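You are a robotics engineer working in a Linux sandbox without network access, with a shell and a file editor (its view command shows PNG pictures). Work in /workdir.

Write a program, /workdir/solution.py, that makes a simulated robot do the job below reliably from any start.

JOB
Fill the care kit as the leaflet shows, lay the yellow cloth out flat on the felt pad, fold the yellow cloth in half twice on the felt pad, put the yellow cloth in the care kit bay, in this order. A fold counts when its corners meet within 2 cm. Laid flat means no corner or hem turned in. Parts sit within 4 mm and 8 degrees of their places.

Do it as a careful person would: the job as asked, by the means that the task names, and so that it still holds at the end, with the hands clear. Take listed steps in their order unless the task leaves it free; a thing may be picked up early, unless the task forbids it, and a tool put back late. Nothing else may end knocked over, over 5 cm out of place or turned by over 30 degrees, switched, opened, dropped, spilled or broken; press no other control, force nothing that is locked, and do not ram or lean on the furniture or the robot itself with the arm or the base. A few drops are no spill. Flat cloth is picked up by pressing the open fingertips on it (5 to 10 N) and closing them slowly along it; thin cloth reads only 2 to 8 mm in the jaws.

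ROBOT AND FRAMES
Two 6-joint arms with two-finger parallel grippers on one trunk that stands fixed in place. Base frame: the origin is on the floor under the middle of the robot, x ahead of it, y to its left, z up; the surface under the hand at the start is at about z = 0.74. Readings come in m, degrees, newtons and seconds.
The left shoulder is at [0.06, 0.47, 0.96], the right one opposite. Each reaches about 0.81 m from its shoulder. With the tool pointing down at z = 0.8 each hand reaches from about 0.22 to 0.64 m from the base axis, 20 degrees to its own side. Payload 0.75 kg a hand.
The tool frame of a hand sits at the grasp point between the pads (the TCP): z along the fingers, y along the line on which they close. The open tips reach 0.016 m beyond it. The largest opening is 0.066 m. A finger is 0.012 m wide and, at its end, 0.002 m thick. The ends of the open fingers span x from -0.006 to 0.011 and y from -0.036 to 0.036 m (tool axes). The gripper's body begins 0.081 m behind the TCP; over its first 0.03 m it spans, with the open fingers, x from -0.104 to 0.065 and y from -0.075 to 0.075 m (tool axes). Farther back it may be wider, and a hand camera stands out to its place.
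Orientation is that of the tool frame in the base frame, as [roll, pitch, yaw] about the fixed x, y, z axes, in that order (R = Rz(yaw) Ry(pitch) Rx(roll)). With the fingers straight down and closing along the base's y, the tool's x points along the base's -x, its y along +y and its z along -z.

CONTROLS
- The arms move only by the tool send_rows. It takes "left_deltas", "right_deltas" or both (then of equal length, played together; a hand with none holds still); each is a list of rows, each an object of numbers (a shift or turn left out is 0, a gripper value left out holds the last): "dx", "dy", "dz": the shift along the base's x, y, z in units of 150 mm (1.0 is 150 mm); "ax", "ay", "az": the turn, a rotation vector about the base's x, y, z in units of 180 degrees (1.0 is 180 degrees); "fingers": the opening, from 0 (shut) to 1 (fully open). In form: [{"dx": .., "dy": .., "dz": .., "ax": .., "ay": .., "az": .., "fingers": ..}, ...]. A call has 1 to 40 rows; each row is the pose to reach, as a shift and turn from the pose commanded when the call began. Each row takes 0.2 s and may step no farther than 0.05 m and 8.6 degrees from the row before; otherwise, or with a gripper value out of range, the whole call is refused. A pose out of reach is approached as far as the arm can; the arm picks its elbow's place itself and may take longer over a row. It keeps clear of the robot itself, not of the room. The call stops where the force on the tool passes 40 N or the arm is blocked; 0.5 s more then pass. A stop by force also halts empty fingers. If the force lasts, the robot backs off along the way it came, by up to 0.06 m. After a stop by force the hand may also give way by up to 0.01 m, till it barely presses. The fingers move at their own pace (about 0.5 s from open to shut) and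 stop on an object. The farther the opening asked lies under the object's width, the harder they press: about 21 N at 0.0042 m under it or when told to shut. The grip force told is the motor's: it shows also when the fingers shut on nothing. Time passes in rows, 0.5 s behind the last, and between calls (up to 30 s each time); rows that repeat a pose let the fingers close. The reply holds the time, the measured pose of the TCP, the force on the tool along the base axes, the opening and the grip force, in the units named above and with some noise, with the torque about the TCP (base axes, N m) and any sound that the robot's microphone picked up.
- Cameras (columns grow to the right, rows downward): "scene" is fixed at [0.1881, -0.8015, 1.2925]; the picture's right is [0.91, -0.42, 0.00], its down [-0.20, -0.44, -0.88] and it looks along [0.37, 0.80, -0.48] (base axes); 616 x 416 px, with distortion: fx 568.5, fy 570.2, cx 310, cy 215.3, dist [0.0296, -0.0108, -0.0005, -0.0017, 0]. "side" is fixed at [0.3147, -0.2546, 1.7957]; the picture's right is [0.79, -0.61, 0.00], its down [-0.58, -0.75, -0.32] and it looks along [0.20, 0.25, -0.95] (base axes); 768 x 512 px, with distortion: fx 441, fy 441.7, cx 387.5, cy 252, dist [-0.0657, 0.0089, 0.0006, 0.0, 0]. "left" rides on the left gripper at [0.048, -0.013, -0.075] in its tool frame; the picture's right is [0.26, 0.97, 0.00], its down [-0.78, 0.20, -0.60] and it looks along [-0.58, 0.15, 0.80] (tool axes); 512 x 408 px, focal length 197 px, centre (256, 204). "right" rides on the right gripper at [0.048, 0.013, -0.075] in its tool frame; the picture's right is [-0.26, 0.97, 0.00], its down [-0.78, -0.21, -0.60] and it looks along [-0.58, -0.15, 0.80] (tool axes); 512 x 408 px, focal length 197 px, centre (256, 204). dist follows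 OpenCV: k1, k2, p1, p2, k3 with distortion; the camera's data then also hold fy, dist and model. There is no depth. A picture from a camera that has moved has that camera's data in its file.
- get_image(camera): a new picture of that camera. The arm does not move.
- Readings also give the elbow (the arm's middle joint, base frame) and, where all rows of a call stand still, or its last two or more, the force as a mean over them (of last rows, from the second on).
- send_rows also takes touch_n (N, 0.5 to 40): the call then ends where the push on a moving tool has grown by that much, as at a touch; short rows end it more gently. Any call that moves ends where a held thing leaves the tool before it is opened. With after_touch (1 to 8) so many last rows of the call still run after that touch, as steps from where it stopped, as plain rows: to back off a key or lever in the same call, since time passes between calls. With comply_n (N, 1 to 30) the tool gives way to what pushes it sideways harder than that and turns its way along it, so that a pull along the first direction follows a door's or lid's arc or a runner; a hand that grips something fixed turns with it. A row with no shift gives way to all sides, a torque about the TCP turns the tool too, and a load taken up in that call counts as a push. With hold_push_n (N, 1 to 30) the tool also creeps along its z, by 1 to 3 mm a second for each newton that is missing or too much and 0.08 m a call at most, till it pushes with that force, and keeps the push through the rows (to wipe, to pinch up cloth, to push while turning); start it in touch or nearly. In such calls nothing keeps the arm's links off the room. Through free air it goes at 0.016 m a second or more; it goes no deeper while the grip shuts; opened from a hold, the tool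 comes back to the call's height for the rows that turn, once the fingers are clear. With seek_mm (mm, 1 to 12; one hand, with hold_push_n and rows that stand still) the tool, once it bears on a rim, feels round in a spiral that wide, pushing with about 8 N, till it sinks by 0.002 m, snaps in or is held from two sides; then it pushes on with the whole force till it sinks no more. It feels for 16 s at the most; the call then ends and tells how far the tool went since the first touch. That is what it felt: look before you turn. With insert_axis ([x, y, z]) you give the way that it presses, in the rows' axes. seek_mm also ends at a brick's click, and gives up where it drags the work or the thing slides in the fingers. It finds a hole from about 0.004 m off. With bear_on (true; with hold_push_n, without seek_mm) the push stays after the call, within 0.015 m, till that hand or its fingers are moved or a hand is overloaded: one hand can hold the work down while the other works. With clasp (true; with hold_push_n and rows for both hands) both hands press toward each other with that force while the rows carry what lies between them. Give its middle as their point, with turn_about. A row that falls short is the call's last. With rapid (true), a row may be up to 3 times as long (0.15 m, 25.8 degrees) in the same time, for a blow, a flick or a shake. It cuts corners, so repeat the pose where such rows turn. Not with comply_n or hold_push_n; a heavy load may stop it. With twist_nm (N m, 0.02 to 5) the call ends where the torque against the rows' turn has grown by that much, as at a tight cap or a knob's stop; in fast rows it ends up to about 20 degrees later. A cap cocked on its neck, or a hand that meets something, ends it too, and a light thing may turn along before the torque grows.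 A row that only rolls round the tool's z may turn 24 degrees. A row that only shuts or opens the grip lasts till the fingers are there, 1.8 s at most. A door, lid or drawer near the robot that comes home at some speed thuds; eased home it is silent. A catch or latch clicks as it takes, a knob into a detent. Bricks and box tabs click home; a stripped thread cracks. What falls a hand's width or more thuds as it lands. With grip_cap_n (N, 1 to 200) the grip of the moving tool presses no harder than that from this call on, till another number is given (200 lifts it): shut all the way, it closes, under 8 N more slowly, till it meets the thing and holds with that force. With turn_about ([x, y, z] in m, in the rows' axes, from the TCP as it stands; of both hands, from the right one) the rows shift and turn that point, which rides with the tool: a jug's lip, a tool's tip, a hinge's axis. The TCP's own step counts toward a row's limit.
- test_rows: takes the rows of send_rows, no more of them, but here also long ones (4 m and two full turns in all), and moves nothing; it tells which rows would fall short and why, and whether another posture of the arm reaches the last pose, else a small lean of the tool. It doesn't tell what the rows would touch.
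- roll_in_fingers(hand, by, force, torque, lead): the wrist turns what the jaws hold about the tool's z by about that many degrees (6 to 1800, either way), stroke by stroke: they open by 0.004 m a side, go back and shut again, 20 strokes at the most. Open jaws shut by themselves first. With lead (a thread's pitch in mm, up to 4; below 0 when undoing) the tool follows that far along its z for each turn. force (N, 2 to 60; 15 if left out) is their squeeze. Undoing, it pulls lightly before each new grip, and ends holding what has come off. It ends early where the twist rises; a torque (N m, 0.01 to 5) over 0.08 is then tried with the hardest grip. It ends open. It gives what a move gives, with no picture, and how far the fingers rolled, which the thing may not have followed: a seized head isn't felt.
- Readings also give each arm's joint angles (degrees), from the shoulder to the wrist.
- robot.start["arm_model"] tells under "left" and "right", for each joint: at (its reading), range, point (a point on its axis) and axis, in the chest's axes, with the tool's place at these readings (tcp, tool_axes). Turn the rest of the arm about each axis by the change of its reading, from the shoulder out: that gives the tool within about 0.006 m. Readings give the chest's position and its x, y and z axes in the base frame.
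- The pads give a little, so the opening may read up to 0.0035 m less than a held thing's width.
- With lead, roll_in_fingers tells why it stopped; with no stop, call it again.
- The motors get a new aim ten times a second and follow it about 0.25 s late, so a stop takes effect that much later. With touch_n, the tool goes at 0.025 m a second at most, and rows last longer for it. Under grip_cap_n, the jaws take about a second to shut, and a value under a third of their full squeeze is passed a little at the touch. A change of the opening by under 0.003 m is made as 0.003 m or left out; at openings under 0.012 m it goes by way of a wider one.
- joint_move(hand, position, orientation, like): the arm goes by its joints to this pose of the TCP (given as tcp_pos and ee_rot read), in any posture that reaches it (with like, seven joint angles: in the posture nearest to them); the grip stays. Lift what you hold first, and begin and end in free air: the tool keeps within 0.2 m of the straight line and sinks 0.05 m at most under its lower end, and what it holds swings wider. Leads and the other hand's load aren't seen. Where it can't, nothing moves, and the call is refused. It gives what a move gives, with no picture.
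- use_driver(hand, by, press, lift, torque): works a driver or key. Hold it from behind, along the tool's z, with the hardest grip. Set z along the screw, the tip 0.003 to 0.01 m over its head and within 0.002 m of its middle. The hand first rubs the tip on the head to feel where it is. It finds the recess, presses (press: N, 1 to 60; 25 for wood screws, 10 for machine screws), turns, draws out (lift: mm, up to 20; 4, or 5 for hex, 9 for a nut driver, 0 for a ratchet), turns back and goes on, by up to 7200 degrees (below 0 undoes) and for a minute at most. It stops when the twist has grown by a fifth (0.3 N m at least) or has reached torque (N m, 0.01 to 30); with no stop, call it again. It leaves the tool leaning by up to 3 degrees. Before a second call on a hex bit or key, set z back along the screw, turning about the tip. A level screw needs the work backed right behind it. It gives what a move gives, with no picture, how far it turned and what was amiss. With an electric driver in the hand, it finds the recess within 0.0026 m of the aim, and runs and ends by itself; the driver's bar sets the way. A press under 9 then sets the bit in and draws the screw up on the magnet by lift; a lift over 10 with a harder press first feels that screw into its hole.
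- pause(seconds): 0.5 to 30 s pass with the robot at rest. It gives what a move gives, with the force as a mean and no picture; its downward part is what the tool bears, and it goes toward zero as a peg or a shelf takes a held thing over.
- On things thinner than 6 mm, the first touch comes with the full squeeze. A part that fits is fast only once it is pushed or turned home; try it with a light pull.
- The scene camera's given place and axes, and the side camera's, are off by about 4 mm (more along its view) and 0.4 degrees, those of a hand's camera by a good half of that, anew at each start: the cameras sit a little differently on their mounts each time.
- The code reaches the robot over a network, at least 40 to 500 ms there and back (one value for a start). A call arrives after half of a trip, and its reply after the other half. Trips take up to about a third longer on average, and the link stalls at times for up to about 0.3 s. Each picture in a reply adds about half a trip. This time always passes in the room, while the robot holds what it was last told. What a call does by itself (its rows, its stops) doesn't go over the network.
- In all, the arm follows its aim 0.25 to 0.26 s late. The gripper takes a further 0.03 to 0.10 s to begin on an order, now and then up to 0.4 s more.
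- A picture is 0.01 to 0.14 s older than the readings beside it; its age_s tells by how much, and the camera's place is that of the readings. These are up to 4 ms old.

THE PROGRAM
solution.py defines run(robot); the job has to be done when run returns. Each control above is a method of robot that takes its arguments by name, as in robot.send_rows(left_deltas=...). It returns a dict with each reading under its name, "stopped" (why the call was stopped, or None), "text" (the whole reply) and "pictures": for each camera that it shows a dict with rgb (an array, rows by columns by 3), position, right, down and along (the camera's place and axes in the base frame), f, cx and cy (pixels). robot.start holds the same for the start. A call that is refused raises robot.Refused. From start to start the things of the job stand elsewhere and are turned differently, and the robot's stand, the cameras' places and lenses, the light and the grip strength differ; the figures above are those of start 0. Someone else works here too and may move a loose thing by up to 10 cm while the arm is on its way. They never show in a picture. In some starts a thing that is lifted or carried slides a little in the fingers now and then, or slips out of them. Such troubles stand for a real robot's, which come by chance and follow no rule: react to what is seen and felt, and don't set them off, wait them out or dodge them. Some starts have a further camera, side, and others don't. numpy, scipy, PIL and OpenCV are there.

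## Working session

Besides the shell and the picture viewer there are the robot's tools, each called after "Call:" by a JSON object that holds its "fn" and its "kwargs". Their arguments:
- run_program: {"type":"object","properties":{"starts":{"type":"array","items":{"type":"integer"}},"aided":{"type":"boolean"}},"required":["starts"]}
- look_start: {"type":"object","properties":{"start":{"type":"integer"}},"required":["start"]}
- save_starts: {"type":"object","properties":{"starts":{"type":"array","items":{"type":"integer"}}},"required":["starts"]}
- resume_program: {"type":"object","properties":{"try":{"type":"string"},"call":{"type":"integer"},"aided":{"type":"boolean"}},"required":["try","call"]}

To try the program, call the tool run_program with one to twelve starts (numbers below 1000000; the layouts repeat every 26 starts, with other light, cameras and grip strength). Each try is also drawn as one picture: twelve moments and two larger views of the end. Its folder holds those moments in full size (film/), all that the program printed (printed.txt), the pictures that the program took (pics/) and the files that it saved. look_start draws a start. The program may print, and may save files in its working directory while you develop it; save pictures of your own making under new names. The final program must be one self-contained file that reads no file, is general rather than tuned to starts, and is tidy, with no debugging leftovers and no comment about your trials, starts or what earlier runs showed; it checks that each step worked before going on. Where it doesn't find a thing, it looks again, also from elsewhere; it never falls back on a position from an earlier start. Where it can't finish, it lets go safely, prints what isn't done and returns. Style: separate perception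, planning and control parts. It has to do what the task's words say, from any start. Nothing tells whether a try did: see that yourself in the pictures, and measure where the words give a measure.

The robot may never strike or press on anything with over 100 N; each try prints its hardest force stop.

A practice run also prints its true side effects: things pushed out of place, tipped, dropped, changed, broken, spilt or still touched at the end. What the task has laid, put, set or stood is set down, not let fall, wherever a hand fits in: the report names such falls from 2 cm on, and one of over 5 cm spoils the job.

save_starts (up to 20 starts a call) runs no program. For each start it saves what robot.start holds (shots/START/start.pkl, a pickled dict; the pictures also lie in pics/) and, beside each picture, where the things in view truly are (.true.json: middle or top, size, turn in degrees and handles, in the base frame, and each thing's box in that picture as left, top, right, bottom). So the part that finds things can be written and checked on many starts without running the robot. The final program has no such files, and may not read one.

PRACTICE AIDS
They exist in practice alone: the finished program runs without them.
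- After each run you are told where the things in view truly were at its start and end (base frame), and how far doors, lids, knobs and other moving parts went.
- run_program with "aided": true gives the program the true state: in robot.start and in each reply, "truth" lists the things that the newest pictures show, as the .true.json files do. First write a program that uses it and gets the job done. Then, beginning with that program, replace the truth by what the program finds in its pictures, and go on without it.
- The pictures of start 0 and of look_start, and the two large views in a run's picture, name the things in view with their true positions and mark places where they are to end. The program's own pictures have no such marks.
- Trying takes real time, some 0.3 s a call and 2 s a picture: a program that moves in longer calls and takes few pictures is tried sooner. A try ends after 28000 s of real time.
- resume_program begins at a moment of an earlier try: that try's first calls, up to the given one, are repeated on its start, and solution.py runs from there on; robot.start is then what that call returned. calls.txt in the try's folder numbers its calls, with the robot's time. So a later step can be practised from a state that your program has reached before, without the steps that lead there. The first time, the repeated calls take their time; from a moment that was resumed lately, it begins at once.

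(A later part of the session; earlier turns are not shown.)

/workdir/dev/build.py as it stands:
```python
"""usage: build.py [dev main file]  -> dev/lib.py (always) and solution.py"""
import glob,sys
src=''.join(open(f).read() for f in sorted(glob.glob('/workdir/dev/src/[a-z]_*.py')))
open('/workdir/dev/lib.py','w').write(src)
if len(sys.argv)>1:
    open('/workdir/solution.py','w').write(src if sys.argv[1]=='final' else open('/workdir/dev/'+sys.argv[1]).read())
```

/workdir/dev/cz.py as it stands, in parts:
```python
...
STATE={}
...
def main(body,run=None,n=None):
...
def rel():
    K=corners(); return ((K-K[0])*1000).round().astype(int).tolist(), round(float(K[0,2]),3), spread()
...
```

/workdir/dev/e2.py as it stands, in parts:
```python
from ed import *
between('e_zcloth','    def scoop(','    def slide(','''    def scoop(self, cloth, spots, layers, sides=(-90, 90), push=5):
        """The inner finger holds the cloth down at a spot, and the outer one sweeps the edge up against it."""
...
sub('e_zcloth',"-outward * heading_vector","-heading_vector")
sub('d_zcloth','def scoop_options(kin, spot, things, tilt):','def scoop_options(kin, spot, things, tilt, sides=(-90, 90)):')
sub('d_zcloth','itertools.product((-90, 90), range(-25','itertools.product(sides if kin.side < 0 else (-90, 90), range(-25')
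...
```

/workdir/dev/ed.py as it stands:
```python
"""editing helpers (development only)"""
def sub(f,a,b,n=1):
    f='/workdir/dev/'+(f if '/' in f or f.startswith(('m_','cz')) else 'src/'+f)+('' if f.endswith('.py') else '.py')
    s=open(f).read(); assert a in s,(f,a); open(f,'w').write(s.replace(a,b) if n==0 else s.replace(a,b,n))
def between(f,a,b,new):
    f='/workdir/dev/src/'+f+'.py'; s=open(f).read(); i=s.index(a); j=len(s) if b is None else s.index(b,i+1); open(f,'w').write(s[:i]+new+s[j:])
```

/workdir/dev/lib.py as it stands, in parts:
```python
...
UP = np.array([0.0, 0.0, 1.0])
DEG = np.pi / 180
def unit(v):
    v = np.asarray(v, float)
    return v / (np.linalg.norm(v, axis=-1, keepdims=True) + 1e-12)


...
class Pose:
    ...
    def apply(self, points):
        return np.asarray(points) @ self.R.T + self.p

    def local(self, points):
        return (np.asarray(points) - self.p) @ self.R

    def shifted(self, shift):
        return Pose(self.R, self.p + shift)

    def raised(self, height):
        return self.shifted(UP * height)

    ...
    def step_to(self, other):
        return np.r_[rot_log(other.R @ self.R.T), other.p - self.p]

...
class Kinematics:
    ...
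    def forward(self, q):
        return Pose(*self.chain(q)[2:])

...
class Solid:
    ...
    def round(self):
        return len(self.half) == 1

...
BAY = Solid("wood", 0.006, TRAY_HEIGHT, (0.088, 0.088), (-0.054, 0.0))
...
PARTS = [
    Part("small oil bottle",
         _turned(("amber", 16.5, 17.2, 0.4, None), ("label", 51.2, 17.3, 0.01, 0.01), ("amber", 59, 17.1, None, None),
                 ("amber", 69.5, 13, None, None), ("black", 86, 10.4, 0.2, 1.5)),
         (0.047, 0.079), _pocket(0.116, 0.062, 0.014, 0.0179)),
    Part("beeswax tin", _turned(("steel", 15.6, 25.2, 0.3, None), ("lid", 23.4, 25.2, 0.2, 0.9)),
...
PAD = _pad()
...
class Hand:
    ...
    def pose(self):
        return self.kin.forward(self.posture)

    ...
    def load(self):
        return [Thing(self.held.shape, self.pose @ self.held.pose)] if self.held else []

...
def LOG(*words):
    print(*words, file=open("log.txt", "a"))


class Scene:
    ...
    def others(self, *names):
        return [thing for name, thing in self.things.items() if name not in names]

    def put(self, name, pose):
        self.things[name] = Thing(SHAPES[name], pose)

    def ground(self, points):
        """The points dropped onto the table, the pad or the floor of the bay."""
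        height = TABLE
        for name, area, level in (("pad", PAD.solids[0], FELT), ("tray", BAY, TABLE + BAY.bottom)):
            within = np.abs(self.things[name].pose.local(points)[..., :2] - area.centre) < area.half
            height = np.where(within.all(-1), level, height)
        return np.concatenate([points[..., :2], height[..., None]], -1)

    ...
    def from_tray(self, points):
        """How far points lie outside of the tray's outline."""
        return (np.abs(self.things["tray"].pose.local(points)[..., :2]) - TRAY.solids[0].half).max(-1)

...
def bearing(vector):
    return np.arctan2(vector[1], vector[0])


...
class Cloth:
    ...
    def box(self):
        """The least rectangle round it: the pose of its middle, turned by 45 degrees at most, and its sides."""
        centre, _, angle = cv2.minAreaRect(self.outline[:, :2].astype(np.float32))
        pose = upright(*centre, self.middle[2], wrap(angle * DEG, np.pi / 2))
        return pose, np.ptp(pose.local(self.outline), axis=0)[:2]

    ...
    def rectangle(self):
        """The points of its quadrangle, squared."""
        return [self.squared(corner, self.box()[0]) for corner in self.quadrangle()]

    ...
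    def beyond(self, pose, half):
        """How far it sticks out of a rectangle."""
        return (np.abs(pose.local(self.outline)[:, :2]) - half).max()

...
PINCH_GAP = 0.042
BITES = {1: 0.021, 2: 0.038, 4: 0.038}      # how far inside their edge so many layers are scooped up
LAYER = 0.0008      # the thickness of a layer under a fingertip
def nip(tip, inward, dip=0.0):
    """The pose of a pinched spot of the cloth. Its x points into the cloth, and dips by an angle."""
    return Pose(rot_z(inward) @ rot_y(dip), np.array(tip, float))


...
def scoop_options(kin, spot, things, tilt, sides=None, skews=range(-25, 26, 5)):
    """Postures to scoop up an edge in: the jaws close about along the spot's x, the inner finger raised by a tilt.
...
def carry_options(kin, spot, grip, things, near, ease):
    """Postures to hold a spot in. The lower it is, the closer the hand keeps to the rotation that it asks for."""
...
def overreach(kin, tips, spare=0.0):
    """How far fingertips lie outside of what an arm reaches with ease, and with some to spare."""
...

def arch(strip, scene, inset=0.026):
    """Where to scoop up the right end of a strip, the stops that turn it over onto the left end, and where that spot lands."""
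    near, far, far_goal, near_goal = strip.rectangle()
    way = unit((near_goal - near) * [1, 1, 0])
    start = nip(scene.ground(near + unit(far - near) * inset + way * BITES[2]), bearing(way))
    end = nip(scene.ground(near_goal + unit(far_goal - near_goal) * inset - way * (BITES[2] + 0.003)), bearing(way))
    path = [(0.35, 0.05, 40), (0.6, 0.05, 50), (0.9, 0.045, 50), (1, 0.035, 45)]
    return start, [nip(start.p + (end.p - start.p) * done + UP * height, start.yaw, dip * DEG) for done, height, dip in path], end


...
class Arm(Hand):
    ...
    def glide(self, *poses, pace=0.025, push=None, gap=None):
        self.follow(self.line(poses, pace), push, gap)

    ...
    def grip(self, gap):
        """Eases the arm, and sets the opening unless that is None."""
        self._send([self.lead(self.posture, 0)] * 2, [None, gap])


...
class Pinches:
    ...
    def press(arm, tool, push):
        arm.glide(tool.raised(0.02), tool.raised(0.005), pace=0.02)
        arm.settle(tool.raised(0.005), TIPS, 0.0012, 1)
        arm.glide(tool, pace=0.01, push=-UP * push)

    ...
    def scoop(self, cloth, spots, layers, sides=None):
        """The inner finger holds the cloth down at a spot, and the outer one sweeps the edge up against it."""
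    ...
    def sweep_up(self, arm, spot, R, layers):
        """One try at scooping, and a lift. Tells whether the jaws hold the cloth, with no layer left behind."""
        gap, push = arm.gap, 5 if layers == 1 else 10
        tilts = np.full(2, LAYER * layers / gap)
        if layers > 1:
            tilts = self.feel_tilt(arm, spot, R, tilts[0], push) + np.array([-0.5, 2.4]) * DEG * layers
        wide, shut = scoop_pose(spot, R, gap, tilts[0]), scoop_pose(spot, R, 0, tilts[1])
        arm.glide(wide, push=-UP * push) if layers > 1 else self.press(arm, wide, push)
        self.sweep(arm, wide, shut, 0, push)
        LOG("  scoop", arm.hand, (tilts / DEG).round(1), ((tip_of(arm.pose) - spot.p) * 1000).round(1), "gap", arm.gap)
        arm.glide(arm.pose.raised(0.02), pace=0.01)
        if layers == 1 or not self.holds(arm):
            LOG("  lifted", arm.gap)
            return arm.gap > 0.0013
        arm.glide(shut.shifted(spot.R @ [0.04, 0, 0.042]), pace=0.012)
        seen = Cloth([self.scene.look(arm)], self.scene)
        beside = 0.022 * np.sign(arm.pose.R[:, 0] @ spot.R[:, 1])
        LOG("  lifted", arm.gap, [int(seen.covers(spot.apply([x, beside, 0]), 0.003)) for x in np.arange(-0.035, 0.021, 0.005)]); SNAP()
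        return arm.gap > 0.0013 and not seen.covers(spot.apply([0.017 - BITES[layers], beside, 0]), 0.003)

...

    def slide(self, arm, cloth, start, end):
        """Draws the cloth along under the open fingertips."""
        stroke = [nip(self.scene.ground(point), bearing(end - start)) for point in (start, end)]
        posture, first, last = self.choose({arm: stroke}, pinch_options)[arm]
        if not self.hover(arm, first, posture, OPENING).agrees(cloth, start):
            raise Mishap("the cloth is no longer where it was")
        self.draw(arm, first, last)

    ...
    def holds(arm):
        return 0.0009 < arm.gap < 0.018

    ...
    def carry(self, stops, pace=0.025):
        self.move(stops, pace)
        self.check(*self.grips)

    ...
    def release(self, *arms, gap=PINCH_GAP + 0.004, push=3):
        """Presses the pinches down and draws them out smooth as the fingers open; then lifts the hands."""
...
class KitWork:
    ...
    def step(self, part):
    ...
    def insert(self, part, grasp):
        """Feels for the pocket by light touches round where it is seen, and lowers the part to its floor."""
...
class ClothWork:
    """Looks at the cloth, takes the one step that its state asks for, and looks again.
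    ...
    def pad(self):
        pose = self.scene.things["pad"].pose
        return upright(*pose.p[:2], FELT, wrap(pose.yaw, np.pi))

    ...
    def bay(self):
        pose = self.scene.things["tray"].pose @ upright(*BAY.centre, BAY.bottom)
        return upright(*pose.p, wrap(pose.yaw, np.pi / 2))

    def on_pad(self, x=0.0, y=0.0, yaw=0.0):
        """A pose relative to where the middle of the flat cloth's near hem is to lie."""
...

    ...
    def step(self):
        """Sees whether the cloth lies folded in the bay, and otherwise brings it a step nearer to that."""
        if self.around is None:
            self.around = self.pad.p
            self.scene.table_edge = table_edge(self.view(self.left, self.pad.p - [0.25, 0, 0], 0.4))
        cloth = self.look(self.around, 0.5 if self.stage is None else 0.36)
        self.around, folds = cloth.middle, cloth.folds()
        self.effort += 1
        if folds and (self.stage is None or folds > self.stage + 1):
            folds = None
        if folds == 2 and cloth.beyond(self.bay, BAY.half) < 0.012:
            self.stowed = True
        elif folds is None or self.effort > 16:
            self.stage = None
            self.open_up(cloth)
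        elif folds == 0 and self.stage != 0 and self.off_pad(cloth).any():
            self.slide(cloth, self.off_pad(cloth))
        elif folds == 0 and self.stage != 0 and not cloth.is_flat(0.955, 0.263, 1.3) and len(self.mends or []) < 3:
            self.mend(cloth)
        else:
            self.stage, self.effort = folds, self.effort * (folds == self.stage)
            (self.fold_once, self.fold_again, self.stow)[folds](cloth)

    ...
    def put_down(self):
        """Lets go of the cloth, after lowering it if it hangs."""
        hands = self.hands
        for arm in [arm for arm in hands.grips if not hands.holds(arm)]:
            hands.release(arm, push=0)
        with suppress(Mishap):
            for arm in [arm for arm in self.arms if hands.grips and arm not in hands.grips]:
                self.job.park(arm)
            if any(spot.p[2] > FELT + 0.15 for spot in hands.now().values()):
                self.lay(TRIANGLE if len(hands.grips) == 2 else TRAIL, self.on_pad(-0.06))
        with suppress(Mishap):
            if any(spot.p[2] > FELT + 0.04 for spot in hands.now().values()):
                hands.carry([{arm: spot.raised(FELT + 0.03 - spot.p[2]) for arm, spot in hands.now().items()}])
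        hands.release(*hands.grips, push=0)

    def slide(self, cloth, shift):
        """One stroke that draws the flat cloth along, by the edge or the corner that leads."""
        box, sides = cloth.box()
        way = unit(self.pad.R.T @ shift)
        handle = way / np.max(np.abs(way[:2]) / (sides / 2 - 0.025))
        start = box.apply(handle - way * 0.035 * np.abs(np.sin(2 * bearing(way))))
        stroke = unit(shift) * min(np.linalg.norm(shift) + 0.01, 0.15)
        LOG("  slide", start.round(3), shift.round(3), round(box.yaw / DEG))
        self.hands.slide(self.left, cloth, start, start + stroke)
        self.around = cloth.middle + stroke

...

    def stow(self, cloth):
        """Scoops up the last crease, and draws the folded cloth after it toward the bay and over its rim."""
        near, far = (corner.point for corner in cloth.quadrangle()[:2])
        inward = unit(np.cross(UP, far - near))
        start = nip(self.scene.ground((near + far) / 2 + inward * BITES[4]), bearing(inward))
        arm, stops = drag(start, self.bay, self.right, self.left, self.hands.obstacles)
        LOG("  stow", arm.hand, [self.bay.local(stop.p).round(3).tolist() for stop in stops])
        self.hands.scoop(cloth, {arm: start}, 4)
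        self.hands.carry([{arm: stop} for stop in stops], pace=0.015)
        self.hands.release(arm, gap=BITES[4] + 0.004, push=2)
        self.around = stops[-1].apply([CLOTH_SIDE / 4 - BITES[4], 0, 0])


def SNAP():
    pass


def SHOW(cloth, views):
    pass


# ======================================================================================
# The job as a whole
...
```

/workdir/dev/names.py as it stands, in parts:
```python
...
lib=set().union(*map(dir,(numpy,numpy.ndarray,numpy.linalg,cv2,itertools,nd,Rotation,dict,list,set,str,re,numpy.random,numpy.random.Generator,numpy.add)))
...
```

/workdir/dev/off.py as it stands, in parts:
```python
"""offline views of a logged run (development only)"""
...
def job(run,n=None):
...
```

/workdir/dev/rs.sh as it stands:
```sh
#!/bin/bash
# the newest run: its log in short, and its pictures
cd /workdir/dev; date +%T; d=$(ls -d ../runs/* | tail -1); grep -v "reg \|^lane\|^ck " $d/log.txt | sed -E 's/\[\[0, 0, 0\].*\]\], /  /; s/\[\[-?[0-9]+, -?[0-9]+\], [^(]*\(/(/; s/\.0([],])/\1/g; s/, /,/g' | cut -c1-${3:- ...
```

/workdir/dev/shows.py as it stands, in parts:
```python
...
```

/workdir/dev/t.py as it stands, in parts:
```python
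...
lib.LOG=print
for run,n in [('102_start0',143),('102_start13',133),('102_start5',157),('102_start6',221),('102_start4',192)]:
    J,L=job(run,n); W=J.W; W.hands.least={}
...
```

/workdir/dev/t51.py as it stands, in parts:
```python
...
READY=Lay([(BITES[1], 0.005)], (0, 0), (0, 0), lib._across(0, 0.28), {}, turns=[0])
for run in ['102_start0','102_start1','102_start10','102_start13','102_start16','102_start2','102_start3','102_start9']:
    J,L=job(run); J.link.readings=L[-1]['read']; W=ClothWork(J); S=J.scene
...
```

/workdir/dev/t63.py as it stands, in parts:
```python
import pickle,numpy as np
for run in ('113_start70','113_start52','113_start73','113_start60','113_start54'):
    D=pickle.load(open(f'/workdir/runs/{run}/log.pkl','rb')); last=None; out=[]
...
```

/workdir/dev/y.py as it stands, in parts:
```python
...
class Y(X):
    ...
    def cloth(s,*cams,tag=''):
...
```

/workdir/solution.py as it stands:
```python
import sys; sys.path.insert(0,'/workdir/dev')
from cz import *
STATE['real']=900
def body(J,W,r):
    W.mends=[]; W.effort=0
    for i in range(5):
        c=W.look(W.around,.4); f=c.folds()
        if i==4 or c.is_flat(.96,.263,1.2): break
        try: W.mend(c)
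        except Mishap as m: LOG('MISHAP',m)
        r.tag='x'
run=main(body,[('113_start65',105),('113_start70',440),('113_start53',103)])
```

```bash
cd /workdir/dev; python - <<'E'
import json,glob,numpy as np
R=[]
for s in range(26):
    T={}
    for f in glob.glob(f'/workdir/shots/{s}/pics/*.true.json'):
        d=json.load(open(f)); d=d if isinstance(d,list) else d.get('things',d)
        for t in d: T[t['name']]=t
    p=T['felt pad']['top']; t=T['care kit tray']
    y=np.radians(t['yaw']+90); b=np.array(t['centre'][:2])-.054*np.array([np.cos(y),np.sin(y)])*np.sign(np.cos(y))
    end=b+[0,-.028]; sc=np.array([p[0]-.09,p[1]-.185+.05])
    R.append((p[1],s,np.round(p[:2],3),'bay',b.round(3),round(t['yaw']+90,1),'left',round(np.linalg.norm(end-[.06,.47]),3),'right',round(np.linalg.norm(sc-[.06,-.47]),3),'gap',round(p[1]-.185-t['centre'][1]-.096,3)))
for r in sorted(R,key=lambda r:r[:2]): print(*r[1:])
E
cat src/e_control.py | sed -n 1,178p
```

```text
# ======================================================================================
# Control: one arm, moved to true poses in spite of its soft joints and their friction
# ======================================================================================

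STIRRED = "left the tool"      # a stop that also comes where cloth only shifts in the fingers


class Mishap(Exception):
    """A step did not work out."""


class Interrupted(Mishap):
    """The robot refused a motion, or ended it early."""


class Link:
    """The robot's controls, with its newest readings and, as far as they are known, the commanded poses by hand."""

    def __init__(self, robot):
        self.robot, self.readings, self.aims = robot, robot.start, {}

    def call(self, control, **arguments):
        try:
            self.readings = getattr(self.robot, control)(**arguments)
        except self.robot.Refused as refusal:
            return f"refused: {refusal}"
        if self.readings["stopped"]:
            LOG("  STOPPED", self.readings["stopped"][:70])
            self.aims.clear()
        return self.readings["stopped"]

    def picture(self, camera):
        return self.robot.get_image(camera=camera)["pictures"][camera]


class Arm(Hand):
    """Moves a hand. The commanded pose leads the true one by sag and friction."""

    SAG = np.array([0, 0.175, 0.155, 1.1, 0.6, 0]) * DEG              # per N m of the links' weight
    GIVE = np.array([0.175, 0.175, 0.155, 1.1, 0.6, 1.1]) * DEG       # per N m of load
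    FRICTION = np.array([0.15, 0.11, 0.36, 0.17, 0.18, 0.13]) * DEG
    LOADED_FRICTION = np.array([0, 0.11, 0, 0, 0, 0]) * DEG           # per N m of the links' weight
    NEGLIGIBLE = np.array([0.04, 0.05, 0.06, 0.15, 0.15, 0.2]) * DEG

    @property
    def aim(self):
        return self.link.aims.get(self.hand) or self.kin.forward(self.lead(self.posture, 0))

    @property
    def lost(self):
        """Whether the part that it held has slipped out."""
        return self.held is not None and self.gap < 0.004

    def posture_for(self, pose, near):
        posture = self.kin.inverse(pose, near, reach=0.604, margin=DEG)
        if posture is None:
            raise Interrupted("a pose is out of reach")
        return posture

    def lead(self, posture, way, push=None):
        """The command under which the joints come to rest at a posture, pushing with a force at the tips."""
        torque = -self.kin.gravity_torque(posture)
        friction = self.FRICTION + self.LOADED_FRICTION * np.abs(torque)
        aim = posture - self.offsets + self.SAG * torque + way * friction
        if push is not None:
            aim = aim + self.GIVE * (self.kin.jacobian(posture)[3:].T @ push)
        return aim

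    def swing(self, posture, again=False):
        """Goes by the joints to a posture, through free air. In a stretched arm, friction alone may read as a force."""
        stretched = min(self.posture[2], posture[2]) < 50 * DEG
        aim = self.lead(posture, np.sign(posture - self.posture))
        pose = self.kin.forward(aim)
        stopped = self.link.call(
            "joint_move", hand=self.hand, position=pose.p.tolist(), like=np.insert(aim / DEG, 2, 0).tolist(),
            orientation=Rotation.from_matrix(pose.R).as_euler("xyz", degrees=True).tolist())
        if not stopped:
            self.link.aims[self.hand] = pose
        elif stretched and "force" in stopped and not again:
            self.swing(posture, again=True)
        elif stopped.startswith("refused") or (STIRRED in stopped and not self.lost):
            LOG("  by rows", stopped[:60], (self.posture / DEG).round(), (posture / DEG).round())
            self.follow(np.linspace(self.posture, posture, int(np.abs(posture - self.posture).max() / (5 * DEG)) + 2)[1:])
        else:
            raise Interrupted(stopped)

    def _send(self, aims, gaps=None):
        perform({self: aims}, gaps)

    def script(self, postures, push=None):
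        """The commands that pass through postures. Each moving joint is led by its friction, and eased at the end."""
        aims, resting = [], self.posture
        for posture in postures:
            moving = np.abs(posture - resting) > self.NEGLIGIBLE
            aims.append(self.lead(posture, np.sign(posture - resting) * moving, push))
            resting = np.where(moving, posture, resting)
        return aims + [aims[-1]] + ([self.lead(resting, 0)] if push is None else [])

    def follow(self, postures, push=None, gap=None):
        aims = self.script(postures, push)
        self._send(aims, [gap] * len(aims))

    def line(self, poses, pace):
        """The postures along straight lines through poses, at most `pace` apart."""
        near = self.posture
        postures, start = [], self.kin.forward(near)
        for end in poses:
            step = start.step_to(end)
            count = int(max(np.linalg.norm(step[3:]) / pace, np.linalg.norm(step[:3]) / (6 * DEG))) + 1
            for share in np.arange(1, count + 1) / count:
                near = self.posture_for(start.nudged(step * share), near)
                postures.append(near)
            start = end
        return postures

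    def glide(self, *poses, pace=0.025, push=None, gap=None):
        self.follow(self.line(poses, pace), push, gap)

    def rise(self):
        """Straight up, slowly at first, till the hand can travel."""
        with suppress(Interrupted):
            self.glide(self.pose.raised(0.02), pace=0.007)
        self.glide(aloft(self, self.pose))

    def settle(self, pose, point, tolerance=0.0006, tries=3):
        """Edges up on a pose, by the three big joints, till a point of the tool is where that pose puts it."""
        for _ in range(tries):
            now = self.pose.apply(point)
            miss = pose.apply(point) - now
            if np.hypot(*miss[:2]) < tolerance and abs(miss[2]) < 2.5 * tolerance:
                break
            axes, points, _, _ = self.kin.chain(self.posture)
            levers = np.vstack([np.cross(axes, now - points)[:3].T, 0.02 * np.eye(3)])
            change = np.linalg.lstsq(levers, np.r_[miss, 0, 0, 0], rcond=None)[0]
            self.follow([self.posture + np.r_[change, 0, 0, 0]])

    def grip(self, gap):
        """Eases the arm, and sets the opening unless that is None."""
        self._send([self.lead(self.posture, 0)] * 2, [None, gap])


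def perform(scripts, gaps=None):
    """Sends each arm its commanded postures as rows, in step. It goes on where a thing has stirred in the fingers."""
    arms, stirs = list(scripts), 0
    link = arms[0].link
    rows = [([arm.kin.forward(posture) for arm, posture in zip(arms, postures)], gap)
            for postures, gap in zip(zip(*scripts.values()), gaps or itertools.repeat(None))]
    while rows:
        origins = [arm.aim for arm in arms]
        rows = list(in_short_steps(origins, rows))
        batch = rows[:40]
        stopped = link.call("send_rows", **{arm.hand + "_deltas": [as_row(origins[i].step_to(aims[i]), gap) for aims, gap in batch]
                                            for i, arm in enumerate(arms)})
        if not stopped:
            link.aims.update(zip([arm.hand for arm in arms], batch[-1][0]))
            rows = rows[len(batch):]
        elif STIRRED in stopped and stirs < 8 and not any(arm.lost for arm in arms):
            row = re.search(r"row (\d+)", stopped)
            rows, stirs = rows[min(int(row[1]) if row else len(batch), len(rows) - 1):], stirs + 1
        else:
            raise Interrupted(stopped)


def in_short_steps(last, rows):
    """Rows of poses and an opening, with more put in where a step is too long."""
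    for aims, gap in rows:
        steps = np.array([a.step_to(b) for a, b in zip(last, aims)])
        count = int((np.linalg.norm(steps.reshape(-1, 2, 3), axis=2) / [7.5 * DEG, 0.044]).max()) + 1
        for done in range(1, count + 1):
            yield [aim.nudged(step * done / count) for aim, step in zip(last, steps)], gap
        last = aims


def as_row(step, gap):
    row = dict(zip(["ax", "ay", "az", "dx", "dy", "dz"], (step / np.repeat([np.pi, 0.15], 3)).tolist()))
    return row if gap is None else row | {"fingers": float(np.clip(gap / OPENING, 0, 1))}Traceback (most recent call last):
  File "<stdin>", line 8, in <module>
KeyError: 'felt pad'
```

```bash
cd /workdir/dev; python - <<'E'
import json,glob,numpy as np
R=[]
for s in range(26):
    T={}
    for f in glob.glob(f'/workdir/shots/{s}/pics/*.true.json'):
        d=json.load(open(f)); d=d if isinstance(d,list) else d.get('things',d)
        for t in d: T[t['name']]=t
    if 'felt pad' not in T or 'care kit tray' not in T: print(s,'missing',list(T)[:3]); continue
    p=T['felt pad']['top']; t=T['care kit tray']
    y=np.radians(t['yaw']+90); b=np.array(t['centre'][:2])-.054*np.array([np.cos(y),np.sin(y)])*np.sign(np.cos(y))
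    end=b+[0,-.028]; sc=np.array([p[0]-.09,p[1]-.185+.05])
    R.append((p[1],s,np.round(p[:2],3),'bay',b.round(3),round(t['yaw']+90,1),'left',round(np.linalg.norm(end-[.06,.47]),3),'right',round(np.linalg.norm(sc-[.06,-.47]),3),'gap',round(p[1]-.185-t['centre'][1]-.096,3)))
for r in sorted(R,key=lambda r:r[:2]): print(*r[1:])
E
```

```text
18 missing ['care kit tray', 'small oil bottle', 'beeswax tin']
19 missing ['care kit tray', 'small oil bottle', 'beeswax tin']
1 [0.555 0.165] bay [ 0.453 -0.142] 0.0 left 0.751 right 0.643 gap 0.026
6 [0.555 0.165] bay [ 0.491 -0.154] 0.0 left 0.782 right 0.643 gap 0.038
7 [0.555 0.165] bay [ 0.457 -0.161] 4.0 left 0.769 right 0.643 gap 0.041
15 [0.555 0.165] bay [ 0.452 -0.171] 7.0 left 0.775 right 0.643 gap 0.048
17 [0.555 0.165] bay [ 0.474 -0.151] -7.0 left 0.77 right 0.643 gap 0.042
23 [0.555 0.165] bay [ 0.527 -0.177] 2.0 left 0.821 right 0.643 gap 0.059
24 [0.555 0.165] bay [ 0.491 -0.15 ] 0.0 left 0.778 right 0.643 gap 0.034
25 [0.555 0.165] bay [ 0.483 -0.168] 6.0 left 0.789 right 0.643 gap 0.046
0 [0.555 0.215] bay [ 0.447 -0.107] -5.0 left 0.719 right 0.683 gap 0.046
5 [0.555 0.215] bay [ 0.464 -0.092] -3.0 left 0.715 right 0.683 gap 0.029
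11 [0.555 0.215] bay [ 0.453 -0.126] 2.0 left 0.737 right 0.683 gap 0.058
12 [0.555 0.215] bay [ 0.503 -0.105] -4.0 left 0.749 right 0.683 gap 0.043
13 [0.605 0.215] bay [ 0.508 -0.121] -1.0 left 0.764 right 0.714 gap 0.056
22 [0.555 0.215] bay [ 0.514 -0.091] -4.0 left 0.744 right 0.683 gap 0.029
2 [0.555 0.265] bay [ 0.439 -0.07 ] 4.0 left 0.683 right 0.724 gap 0.05
4 [0.555 0.265] bay [ 0.425 -0.077] 1.0 left 0.681 right 0.724 gap 0.06
8 [0.555 0.265] bay [ 0.447 -0.07 ] 2.0 left 0.687 right 0.724 gap 0.052
10 [0.555 0.265] bay [ 0.428 -0.044] -2.0 left 0.655 right 0.724 gap 0.03
14 [0.555 0.265] bay [ 0.435 -0.038] 1.0 left 0.654 right 0.724 gap 0.021
16 [0.555 0.265] bay [ 0.461 -0.066] 5.0 left 0.692 right 0.724 gap 0.045
20 [0.555 0.265] bay [ 0.45 -0.06] 1.0 left 0.681 right 0.724 gap 0.043
21 [0.555 0.265] bay [ 0.495 -0.052] 4.0 left 0.701 right 0.724 gap 0.032
3 [0.555 0.365] bay [0.521 0.035] 1.0 left 0.653 right 0.809 gap 0.048
9 [0.555 0.365] bay [0.438 0.056] -3.0 left 0.582 right 0.809 gap 0.031
```

```bash
cd /workdir/dev; grep -n "def ground" -A14 src/c_perception.py; grep -n "def from_tray" -A14 src/c_perception.py; cat ck.py; grep -n "" ../runs/136_start83/calls.txt | sed -n '196,208p' | cut -c1-120; ls ../runs/136_start83/ck_*
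```

```text
501:    def ground(self, points):
502-        """The points dropped onto the table, the pad or the floor of the bay."""
503-        height = TABLE
504-        for name, area, level in (("pad", PAD.solids[0], FELT), ("tray", BAY, TABLE + BAY.bottom)):
505-            within = np.abs(self.things[name].pose.local(points)[..., :2] - area.centre) < area.half
506-            height = np.where(within.all(-1), level, height)
507-        return np.concatenate([points[..., :2], height[..., None]], -1)
508-
509-    def surface(self, points):
510-        """The points dropped onto the ground or the top of the tray."""
511-        dropped = self.ground(points)
512-        dropped[(self.from_tray(points) < 0) & (dropped[..., 2] == TABLE), 2] += TRAY_HEIGHT
513-        return dropped
514-
515-    def from_tray(self, points):
515:    def from_tray(self, points):
516-        """How far points lie outside of the tray's outline."""
517-        return (np.abs(self.things["tray"].pose.local(points)[..., :2]) - TRAY.solids[0].half).max(-1)
518-
519-    def from_pad_edge(self, points):
520-        beyond = np.abs(self.things["pad"].pose.local(points)[..., :2]) - PAD.solids[0].half
521-        return np.abs(beyond.max(-1))
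522-
523-    def _follow_landmarks(self):
524-        for name in self.things.keys() & self.LANDMARKS:
525-            self.put(name, self.calibration.landmark(name))
526-        for name, pose in self.riders.items():
527-            self.put(name, self.things["tray"].pose @ pose)
528-
529-    def _expect(self, views, name, covered=True):
"""checkpoints of a Job for resume_program (development only)"""
import pickle,glob,lib
def _ids():
    d={'shape:'+n:s for n,s in lib.SHAPES.items()}; d.update({'part:'+p.name:p for p in lib.PARTS}); return d
def save(job,rec,tag='',quiet=True):
    back={id(v):k for k,v in _ids().items()}; back[id(rec)]='robot'
    rec.pause(seconds=0.5)
    class P(pickle.Pickler):
        def persistent_id(s,o): return back.get(id(o))
    keep=job.link.readings; job.link.readings=None
    P(open(f'ck_{rec.n}.pkl','wb')).dump((job,rec.n,rec.truth)); job.link.readings=keep
    lib.LOG('ck',rec.n)
def load(rec,run,n):
    ids=_ids(); ids['robot']=rec
    class U(pickle.Unpickler):
        def persistent_load(s,k): return ids[k]
    job,rec.n,truth=U(open(f'/workdir/runs/{run}/ck_{n}.pkl','rb')).load(); rec.truth=truth|rec.truth
    job.link.readings=rec.start
    if not hasattr(job.link,'aims'): job.link.aims={}
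    if hasattr(job,'W'): job.W.__dict__.setdefault('stowed',False)
    return job
def find(start,cands):
    def t(run,n): return float([l for l in open(f'/workdir/runs/{run}/calls.txt') if l.split()[0]==str(n)][0].split()[1])
    return min(cands,key=lambda c:abs(t(*c)-start['clock']))
196:196 373.8 s send_rows
197:197 375.0 s pause
198:198 377.2 s joint_move
199:199 378.8 s joint_move
200:200 380.1 s send_rows
201:201 380.4 s get_image
202:202 382.7 s joint_move
203:203 383.9 s send_rows
204:204 384.1 s get_image
205:205 386.1 s joint_move
206:206 387.5 s send_rows
207:207 387.8 s get_image
208:208 390.1 s send_rows
../runs/136_start83/ck_108.pkl
../runs/136_start83/ck_120.pkl
../runs/136_start83/ck_133.pkl
../runs/136_start83/ck_198.pkl
../runs/136_start83/ck_235.pkl
../runs/136_start83/ck_256.pkl
../runs/136_start83/ck_270.pkl
../runs/136_start83/ck_283.pkl
../runs/136_start83/ck_286.pkl
../runs/136_start83/ck_289.pkl
../runs/136_start83/ck_292.pkl
../runs/136_start83/ck_295.pkl
../runs/136_start83/ck_298.pkl
../runs/136_start83/ck_30.pkl
../runs/136_start83/ck_301.pkl
../runs/136_start83/ck_304.pkl
../runs/136_start83/ck_307.pkl
../runs/136_start83/ck_310.pkl
../runs/136_start83/ck_313.pkl
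../runs/136_start83/ck_316.pkl
../runs/136_start83/ck_319.pkl
../runs/136_start83/ck_322.pkl
../runs/136_start83/ck_325.pkl
../runs/136_start83/ck_328.pkl
../runs/136_start83/ck_331.pkl
../runs/136_start83/ck_334.pkl
../runs/136_start83/ck_337.pkl
../runs/136_start83/ck_340.pkl
../runs/136_start83/ck_343.pkl
../runs/136_start83/ck_346.pkl
../runs/136_start83/ck_349.pkl
../runs/136_start83/ck_352.pkl
../runs/136_start83/ck_355.pkl
../runs/136_start83/ck_358.pkl
../runs/136_start83/ck_361.pkl
../runs/136_start83/ck_364.pkl
../runs/136_start83/ck_367.pkl
../runs/136_start83/ck_370.pkl
../runs/136_start83/ck_373.pkl
../runs/136_start83/ck_376.pkl
../runs/136_start83/ck_379.pkl
../runs/136_start83/ck_382.pkl
../runs/136_start83/ck_385.pkl
../runs/136_start83/ck_388.pkl
../runs/136_start83/ck_391.pkl
../runs/136_start83/ck_394.pkl
../runs/136_start83/ck_397.pkl
../runs/136_start83/ck_400.pkl
../runs/136_start83/ck_403.pkl
../runs/136_start83/ck_406.pkl
../runs/136_start83/ck_409.pkl
../runs/136_start83/ck_412.pkl
../runs/136_start83/ck_415.pkl
../runs/136_start83/ck_418.pkl
../runs/136_start83/ck_421.pkl
../runs/136_start83/ck_424.pkl
../runs/136_start83/ck_427.pkl
../runs/136_start83/ck_430.pkl
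../runs/136_start83/ck_433.pkl
../runs/136_start83/ck_436.pkl
../runs/136_start83/ck_439.pkl
../runs/136_start83/ck_442.pkl
../runs/136_start83/ck_445.pkl
../runs/136_start83/ck_448.pkl
../runs/136_start83/ck_451.pkl
../runs/136_start83/ck_454.pkl
../runs/136_start83/ck_457.pkl
../runs/136_start83/ck_460.pkl
../runs/136_start83/ck_463.pkl
../runs/136_start83/ck_466.pkl
../runs/136_start83/ck_469.pkl
../runs/136_start83/ck_472.pkl
../runs/136_start83/ck_475.pkl
../runs/136_start83/ck_478.pkl
../runs/136_start83/ck_481.pkl
../runs/136_start83/ck_484.pkl
../runs/136_start83/ck_487.pkl
../runs/136_start83/ck_490.pkl
../runs/136_start83/ck_493.pkl
../runs/136_start83/ck_495.pkl
```

```bash
cd /workdir/dev; sed -n '104,106p' ../runs/113_start65/calls.txt; cat > e.py <<'E'
from ed import *
between('d_zcloth','def arch(',None,'''def arch(strip, scene, inset=0.04):
    """Where to scoop up the right end of a strip, the stops that turn it over onto the left end, and where that spot lands."""
    near, far, far_goal, near_goal = strip.rectangle()
    way = unit((near_goal - near) * [1, 1, 0])
    start = nip(scene.ground(near + unit(far - near) * inset + way * BITES[2]), bearing(way))
    end = nip(scene.ground(near_goal + unit(far_goal - near_goal) * inset - way * (BITES[2] + 0.001)), bearing(way))
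    return start, [nip(start.p + (end.p - start.p) * done + UP * height, start.yaw, dip * DEG) for done, height, dip in ARCH], end


ARCH = [(0.3, 0.062, 35), (0.55, 0.075, 50), (0.8, 0.062, 55), (1, 0.035, 45)]


def crease_spot(packet, scene):
    """Where to scoop up the last crease."""
    near, far = packet.rectangle()[:2]
    inward = unit(np.cross(UP, far - near))
    return nip(scene.ground((near + far) / 2 + inward * BITES[4]), bearing(inward))


def into_bay(start, bay):
    """The stops that draw the folded cloth from a spot by its crease over the rim of the bay."""
    path = [(y, z) for y, z in ((0.14, 0.035), (0.10, 0.042), (0.02, 0.036), (-0.03, 0.025), (-0.033, 0.012)) if y < bay.local(start.p)[1] - 0.01]
    return [start.raised(0.025)] + [bay @ nip([0, y, z], 90 * DEG) for y, z in path]


def handover(pad, bay, kin):
    """The spot by the pad's right edge, as nearly in line with the bay as may be, where an arm can scoop up the crease."""
    spots = pad.apply([[x, 0.014 + BITES[4] - PAD.solids[0].half[1], 0] for x in np.arange(0.04 - PAD.solids[0].half[0], 0, 0.005)])
    return spots[np.argmin(np.abs(bay.local(spots)[:, 0]) + 3 * overreach(kin, spots, 0.012))]
''')
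between('g_cloth','    def stow(self','def SNAP','''    def stow(self, cloth):
        """Draws the folded cloth by its last crease over the rim of the bay. Slides bring it within reach, and home."""
        crease = crease_spot(cloth, self.scene)
        stops, relay = into_bay(crease, self.bay), handover(self.pad, self.bay, self.right.kin)
        arm = self.right if overreach(self.left.kin, stops[-1].p) else self.left
        LOG("  stow", arm.hand, self.bay.local(crease.p).round(3), round(crease.yaw / DEG), (relay - crease.p).round(3))
        if self.scene.from_tray(crease.p) < 0:
            return self.slide(cloth, (self.bay.p - cloth.box()[0].p) * [1, 1, 0], self.right, 4)
        if arm is self.right and overreach(arm.kin, crease.p) and np.linalg.norm(relay - crease.p) > 0.025:
            return self.slide(cloth, relay - crease.p, self.left, 4)
        self.hands.scoop(cloth, {arm: crease}, 4)
        SNAP()
        self.around = self.bay.p
        self.hands.carry([{arm: stop} for stop in stops], pace=0.015)
        SNAP()
        self.hands.release(arm, gap=BITES[4] + 0.004, push=PUSH)


PUSH = 0


''')
sub('g_cloth','''    def slide(self, cloth, shift):
        """One stroke that draws the flat cloth along, by the edge or the corner that leads."""''','''    def slide(self, cloth, shift, arm=None, layers=1):
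        """One stroke that draws the cloth along as it lies, by the edge or the corner that leads."""''')
sub('g_cloth','''min(np.linalg.norm(shift) + 0.01, 0.15)''','''min(np.linalg.norm(shift) + 0.01 / layers, 0.15)''')
sub('g_cloth','''self.hands.slide(self.left, cloth, start, start + stroke)''','''self.hands.slide(arm or self.left, cloth, start, start + stroke, layers)''')
sub('e_zcloth','''    def slide(self, arm, cloth, start, end):''','''    def slide(self, arm, cloth, start, end, layers):''')
sub('e_zcloth','''stroke = [nip(self.scene.ground(point), bearing(end - start)) for point in (start, end)]''','''stroke = [nip(self.scene.ground(point) + UP * LAYER * (layers - 1), bearing(end - start)) for point in (start, end)]''')
sub('e_zcloth','''        if layers == 1 or not self.holds(arm):''','''        if layers != 2 or not self.holds(arm):''')
sub('e_zcloth','''        arm.glide(wide, push=-UP * push) if layers > 1 else self.press(arm, wide, push)
''','''        if layers > 1:
            arm.glide(wide, push=-UP * push)
        else:
            self.press(arm, wide, push)
''')
sub('g_cloth','''        for arm in [arm for arm in hands.grips if not hands.holds(arm)]:
            hands.release(arm, push=0)
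''','''        for arm in [arm for arm in hands.grips if not hands.holds(arm)]:
            hands.release(arm, push=0)
        for arm in [arm for arm in self.arms if arm not in hands.grips and arm.gap < 0.02]:
            with suppress(Mishap):
                arm.grip(PINCH_GAP)
''')
sub('g_cloth','cloth.beyond(self.bay, BAY.half) < 0.012','cloth.beyond(self.bay, BAY.half) < 0.003 * max(1, self.effort - 1)')
E
PYTHONPATH=. python e.py; cat > m_r.py <<'E'
import sys; sys.path.insert(0,'/workdir/dev')
from cz import *
STATE['real']=900
def body(J,W,r):
    W.effort=0
    for i in range(5):
        try: W.step()
        except Mishap as m: LOG('MISHAP',m); W.put_down()
        if W.stowed or W.stage is None: break
    r.get_image(camera='scene')
run=main(body,'136_start83',198)
E
python build.py m_r.py; python names.py lib.py; cat > t60.py <<'E'
from off import *
lib.LOG=lambda *a:None
for run in ['102_start0','102_start1','102_start10','102_start13','102_start16','102_start2','102_start3','102_start5','102_start6','102_start9','136_start90','113_start73','111_start49']:
    try: J,L=job(run)
    except Exception as e: print(run,e); continue
    J.link.readings=L[-1]['read']; W=ClothWork(J); S=J.scene
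    for p in PARTS: S.put(p.name,S.things['tray'].pose@p.seat)
    cr=W.on_pad(.07,.038,90*DEG); st=into_bay(cr,W.bay); rel=handover(W.pad,W.bay,J.right.kin)
    arm=J.right if overreach(J.left.kin,st[-1].p) else J.left
    if arm is J.right: cr=nip(rel,90*DEG); st=into_bay(cr,W.bay)
    P,C=scoop_options(arm.kin,cr.shifted([0,-.019*(arm is J.left),0]),S.others('pad'),8*DEG); q=P[np.argmin(C)]; grip=cr.R.T@arm.kin.forward(q).R; cs=[]
    for s in st:
        P,C2=carry_options(arm.kin,s,grip,S.others('pad'),q,1.)
        if len(C2): q=P[np.argmin(C2)]; cs.append((round(C2.min(),1),round(np.linalg.norm(Pose(s.R@grip,s.p).step_to(arm.kin.forward(q))[:3])/DEG)))
        else: cs.append(None)
    print(run,W.bay.p.round(3),arm.hand,rel.round(3),round(C.min(),1),[c and (float(c[0]),c[1]) for c in cs])
E
PYTHONPATH=.:$PYTHONPATH python t60.py
```

```text
104 208.5 s send_rows
105 209.8 s pause
106 212.0 s joint_move
unused: ['__matmul__']
unknown attrs: ['Refused', 'get_image', 'start']
102_start0 [ 0.443 -0.104  0.746] right [0.46  0.085 0.743] 5.0 [(0.6, 0), (0.7, 4), (0.8, 8), (1.2, 13), (1.6, 16), (2.0, 16)]
102_start1 [ 0.453 -0.142  0.746] right [0.454 0.033 0.743] 0.6 [(0.1, 0), (0.1, 0), (0.1, 0), (0.1, 0), (0.1, 0), (0.1, 0)]
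102_start10 [ 0.43  -0.043  0.746] left [0.421 0.134 0.743] 0.0 [(0.0, 0), (0.3, 4), (0.1, 4), (1.6, 16), (4.6, 28), (5.7, 28)]
102_start13 [ 0.508 -0.126  0.746] right [0.476 0.079 0.743] 5.7 [(0.8, 0), (0.7, 4), (0.8, 8), (1.1, 12), (1.4, 12), (1.7, 12)]
102_start16 [ 0.461 -0.074  0.746] left [0.422 0.124 0.743] 0.0 [(0.0, 0), (0.5, 4), (0.6, 12), (3.8, 28), (9.5, 40), (13.6, 44)]
102_start2 [ 0.44  -0.065  0.746] left [0.418 0.137 0.743] 0.0 [(0.0, 0), (0.4, 4), (0.3, 8), (2.6, 24), (7.4, 36), (9.3, 36)]
102_start3 [0.523 0.033 0.746] left [0.423 0.231 0.743] 0.0 [(0.0, 0), (0.4, 4), (0.3, 8), (1.8, 20), (4.5, 28), (5.8, 28)]
102_start5 [ 0.462 -0.097  0.746] right [0.47  0.077 0.743] 4.6 [(0.4, 0), (0.5, 4), (0.6, 4), (0.8, 8), (1.0, 8), (1.2, 8)]
102_start6 [ 0.488 -0.154  0.746] right [0.491 0.032 0.743] 1.5 [(0.3, 0), (0.3, 4), (0.3, 4), (0.3, 4), (0.3, 4), (0.3, 4)]
102_start9 [0.439 0.06  0.746] left [0.42  0.236 0.743] 0.0 [(0.0, 0), (0.2, 0), (0.0, 0), (0.1, 0), (0.4, 8), (0.5, 8)]
136_start90 [ 0.498 -0.107  0.746] right [0.475 0.08  0.743] 7.0 [(0.3, 0), (0.4, 4), (0.4, 4), (0.6, 8), (0.7, 8), (0.9, 8)]
113_start73 [ 0.43  -0.04   0.746] left [0.416 0.133 0.743] 0.0 [(0.0, 0), (0.3, 4), (0.1, 4), (1.4, 16), (4.6, 28), (5.8, 28)]
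111_start49 [ 0.522 -0.169  0.746] right [0.513 0.041 0.743] 3.1 [(0.5, 0), (0.5, 4), (0.5, 4), (0.6, 8), (0.8, 8), (1.2, 8)]
```

Call:
{"fn": "resume_program", "kwargs": {"try": "136_start83", "call": 197, "aided": true}}

```text
start 83: the program ran to its end; ended at 490 s after 72 calls; force stops 0; side effects: none; picture: runs/138_start83/film.png
truly, at the start (base frame, m): care kit tray middle [0.518, -0.095, 0.753], turned -93.0 degrees; small oil bottle middle [0.682, -0.248, 0.783], turned -70.0 degrees; beeswax tin middle [0.628, -0.343, 0.752], turned -80.0 degrees; round wax dauber middle [0.541, -0.276, 0.776], turned -91.0 degrees; cork rubbing block middle [0.523, -0.351, 0.756], turned -86.0 degrees; cream filler stick middle [0.42, -0.332, 0.774], turned -96.0 degrees; orange filler stick middle [0.466, -0.286, 0.774], turned -96.0 degrees; red filler stick middle [0.461, -0.336, 0.774], turned -96.0 degrees; black filler stick middle [0.425, -0.282, 0.774], turned -96.0 degrees; yellow cloth middle [0.54, 0.24, 0.763], its own corners [[0.505, 0.229, 0.744], [0.56, 0.159, 0.744], [0.48, 0.21, 0.769], [0.612, 0.332, 0.748]], 20% lying open; felt pad top [0.555, 0.215, 0.743], turned -90.0 degrees; care kit bay top [0.464, -0.092, 0.746], turned -93.0 degrees
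truly, at the end (base frame, m): care kit tray middle [0.518, -0.095, 0.753], turned -93.0 degrees; small oil bottle middle [0.682, -0.248, 0.783], turned -70.0 degrees; beeswax tin middle [0.628, -0.343, 0.752], turned -80.0 degrees; round wax dauber middle [0.541, -0.276, 0.776], turned -91.0 degrees; cork rubbing block middle [0.523, -0.351, 0.756], turned -86.0 degrees; cream filler stick middle [0.42, -0.332, 0.774], turned -96.0 degrees; orange filler stick middle [0.466, -0.286, 0.774], turned -96.0 degrees; red filler stick middle [0.461, -0.336, 0.774], turned -96.0 degrees; black filler stick middle [0.425, -0.282, 0.774], turned -96.0 degrees; yellow cloth middle [0.448, -0.08, 0.751], its own corners [[0.378, -0.057, 0.768], [0.38, -0.011, 0.75], [0.382, -0.015, 0.754], [0.381, -0.023, 0.763]], 27% lying open; felt pad top [0.555, 0.215, 0.743], turned -90.0 degrees; care kit bay top [0.464, -0.092, 0.746], turned -93.0 degrees; wax stick block middle [0.443, -0.309, 0.749], turned -96.0 degrees
real 200 sim 489.4 calls 270 pics 17
```

```bash
cd /workdir/dev; ./rs.sh 4 400 230
```

```text
12:40:28
shape 0.502 [141. 286.] [137,288,141,276] 0.97 [0.4,0.6,0.6,0.5] (0.51,  [8,10,263,266,272,275])
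[206] t=385 fold_again
  choose 0.1 [[47,62,46,-4,74,51]]
  felt 1.5 2.0
  scoop left [0.5 6.3] [-0.9  1.9  1.4] gap 0.0074
  lifted 0.0069 [0,0,0,0,0,0,0,0,0,0,0,1]
  snap [[455,123,785],[379,-470,982]] [[423,108,793],[404,323,744],[404,320,751],[427,113,805]] 0.0069 0.0161
  choose 0.0 [[25,33,100,-0,46,29]]
  pic [442,360,806] [[406,305,772],[404,323,744],[407,322,753],[406,314,767]] 0.0403
  choose 0.1 [[26,35,98,2,47,64]]
  pic [425,296,747] [[400,315,758],[404,323,744],[406,323,749],[399,320,757]] 0.0619
shape 0.257 [146. 141.] [144,140,144,139] 0.98 [0.5,0.7,0.4,0.6] (0.26,  [6,6,10,14,14,18])
[237] t=436 stow
  stow right [-0.001  0.323 -0.003] 94 [-0.01  -0.148  0.   ]
[237] t=436 slide
  slide [0.479 0.213 0.745] [-0.01  -0.148  0.   ] 4
  choose 0.0 [[45,62,46,0,73,-49]]
  pic [478,73,747] [[395,172,755],[402,204,744],[405,204,752],[404,194,762]] 0.0658
shape 0.275 [149. 156.] [133,140,136,154] 0.93 [0.5,1.4,0.6,1.2] (0.28,  [8,14,20,24,33,33])
[248] t=453 stow
  stow right [ 0.002  0.19  -0.003] 96 [-0.006 -0.015  0.   ]
  choose 7.0 [[61,67,47,-45,36,78]]
  felt 2.4 3.9
  scoop right [ 0.4 12. ] [ 7.2 -3.7  5.4] gap 0.006
  lifted 0.0028
  snap [[436,111,1011],[482,88,765]] [[395,157,758],[400,200,744],[403,200,752],[402,190,761]] 0.0658 0.0028
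  snap [[436,111,1012],[460,-130,761]] [[378,-59,767],[380,-12,750],[381,-16,754],[380,-24,764]] 0.0658 0.0028
shape 0.268 [152. 163.] [132,140,148,152] 0.85 [0.5,0.6,0.7,0.5] (0.27,  [6,12,18,34,44,49])
MISHAP the cloth is out of reach
[268] t=487 put_down
4
```

View /workdir/view/a.png

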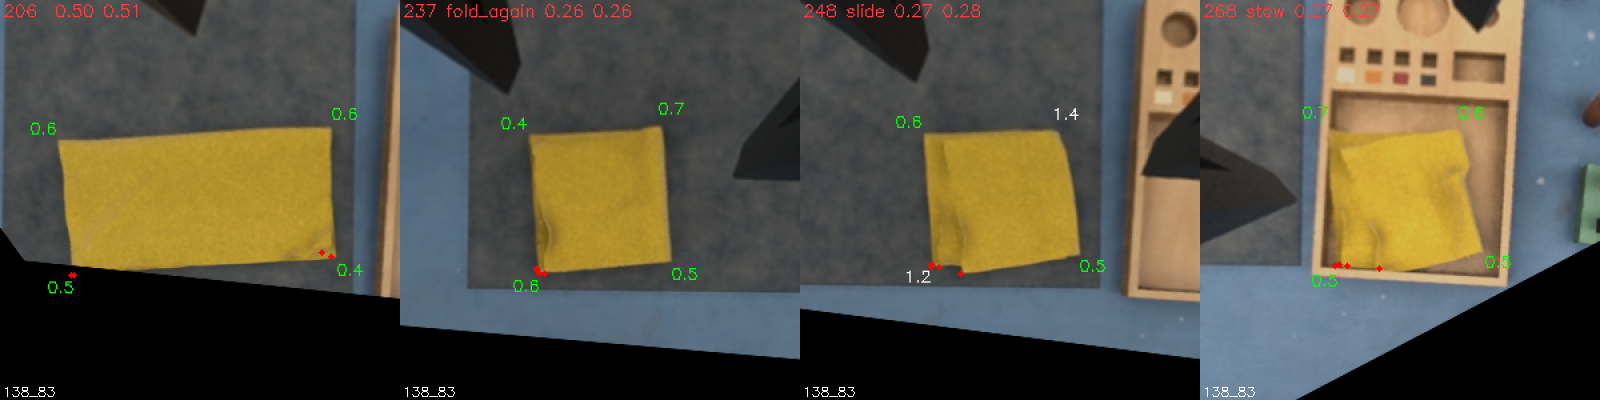

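```bash
cd /workdir/runs; for n in 133_start65 134_start65; do echo "-- $n"; grep -A22 "^def body" $n/solution.py | cut -c1-200;  grep "scoop\|snap\|^shape\|MISHAP\|lifted\|pic" $n/log.txt | sed -E 's/^shape ([0-9.]+).*\(0.[0-9]+, (.*)\)$/shape \1 \2/' | cut -c1-190; done; awk '/ stow$/{f=1} f' 113_start57/log.txt | grep "scoop\|snap\|^shape\|MISHAP\|stow" | head -6 | sed -E 's/^shape ([0-9.]+).*\(0.[0-9]+, (.*)\)$/shape \1 \2/' | cut -c1-190
```

```text
-- 133_start65
def body(J,W,r):
    c=W.look(W.around,.4); c.folds()
    for rub in (1,0,1):
        r.tag='mend'; W.mend(c,rub); r.tag='x'
        c=W.look(c.middle,.4); c.folds()
run=main(body,[('113_start65',105),('113_start70',440),('113_start53',103)])
shape 0.92 [[0, 0, 0], [10, 223, -4], [-244, 295, -5], [-262, 20, -9]], [223, 263, 264, 276, 339, 383]
-- 134_start65
def body(J,W,r):
    c=W.look(W.around,.4); c.folds()
    for rub in (1,0,1):
        r.tag='mend'; W.mend(c,rub); r.tag='x'
        c=W.look(c.middle,.4); c.folds()
run=main(body,[('113_start65',105),('113_start70',440),('113_start53',103)])
shape 0.921 [[0, 0, 0], [10, 223, -4], [-244, 295, -5], [-262, 20, -9]], [223, 263, 264, 276, 339, 383]
[372] t=694 stow
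  stow left [[0.002, 0.293, 0.017], [-0.0, 0.14, 0.035], [0.0, 0.1, 0.045], [0.0, 0.02, 0.04], [0.0, -0.042, 0.025], [0.0, -0.042, 0.013]]
  scoop left -3 [-2.5 -7.7  2.7] gap 0.0038
MISHAP the cloth can't be carried there
shape 0.247 [[0, 0, 0], [-1, 16, 0], [-1, 9, -9], [11, 13, -7]], [11, 13, 13, 14, 16, 18]
[386] t=715 stow
```

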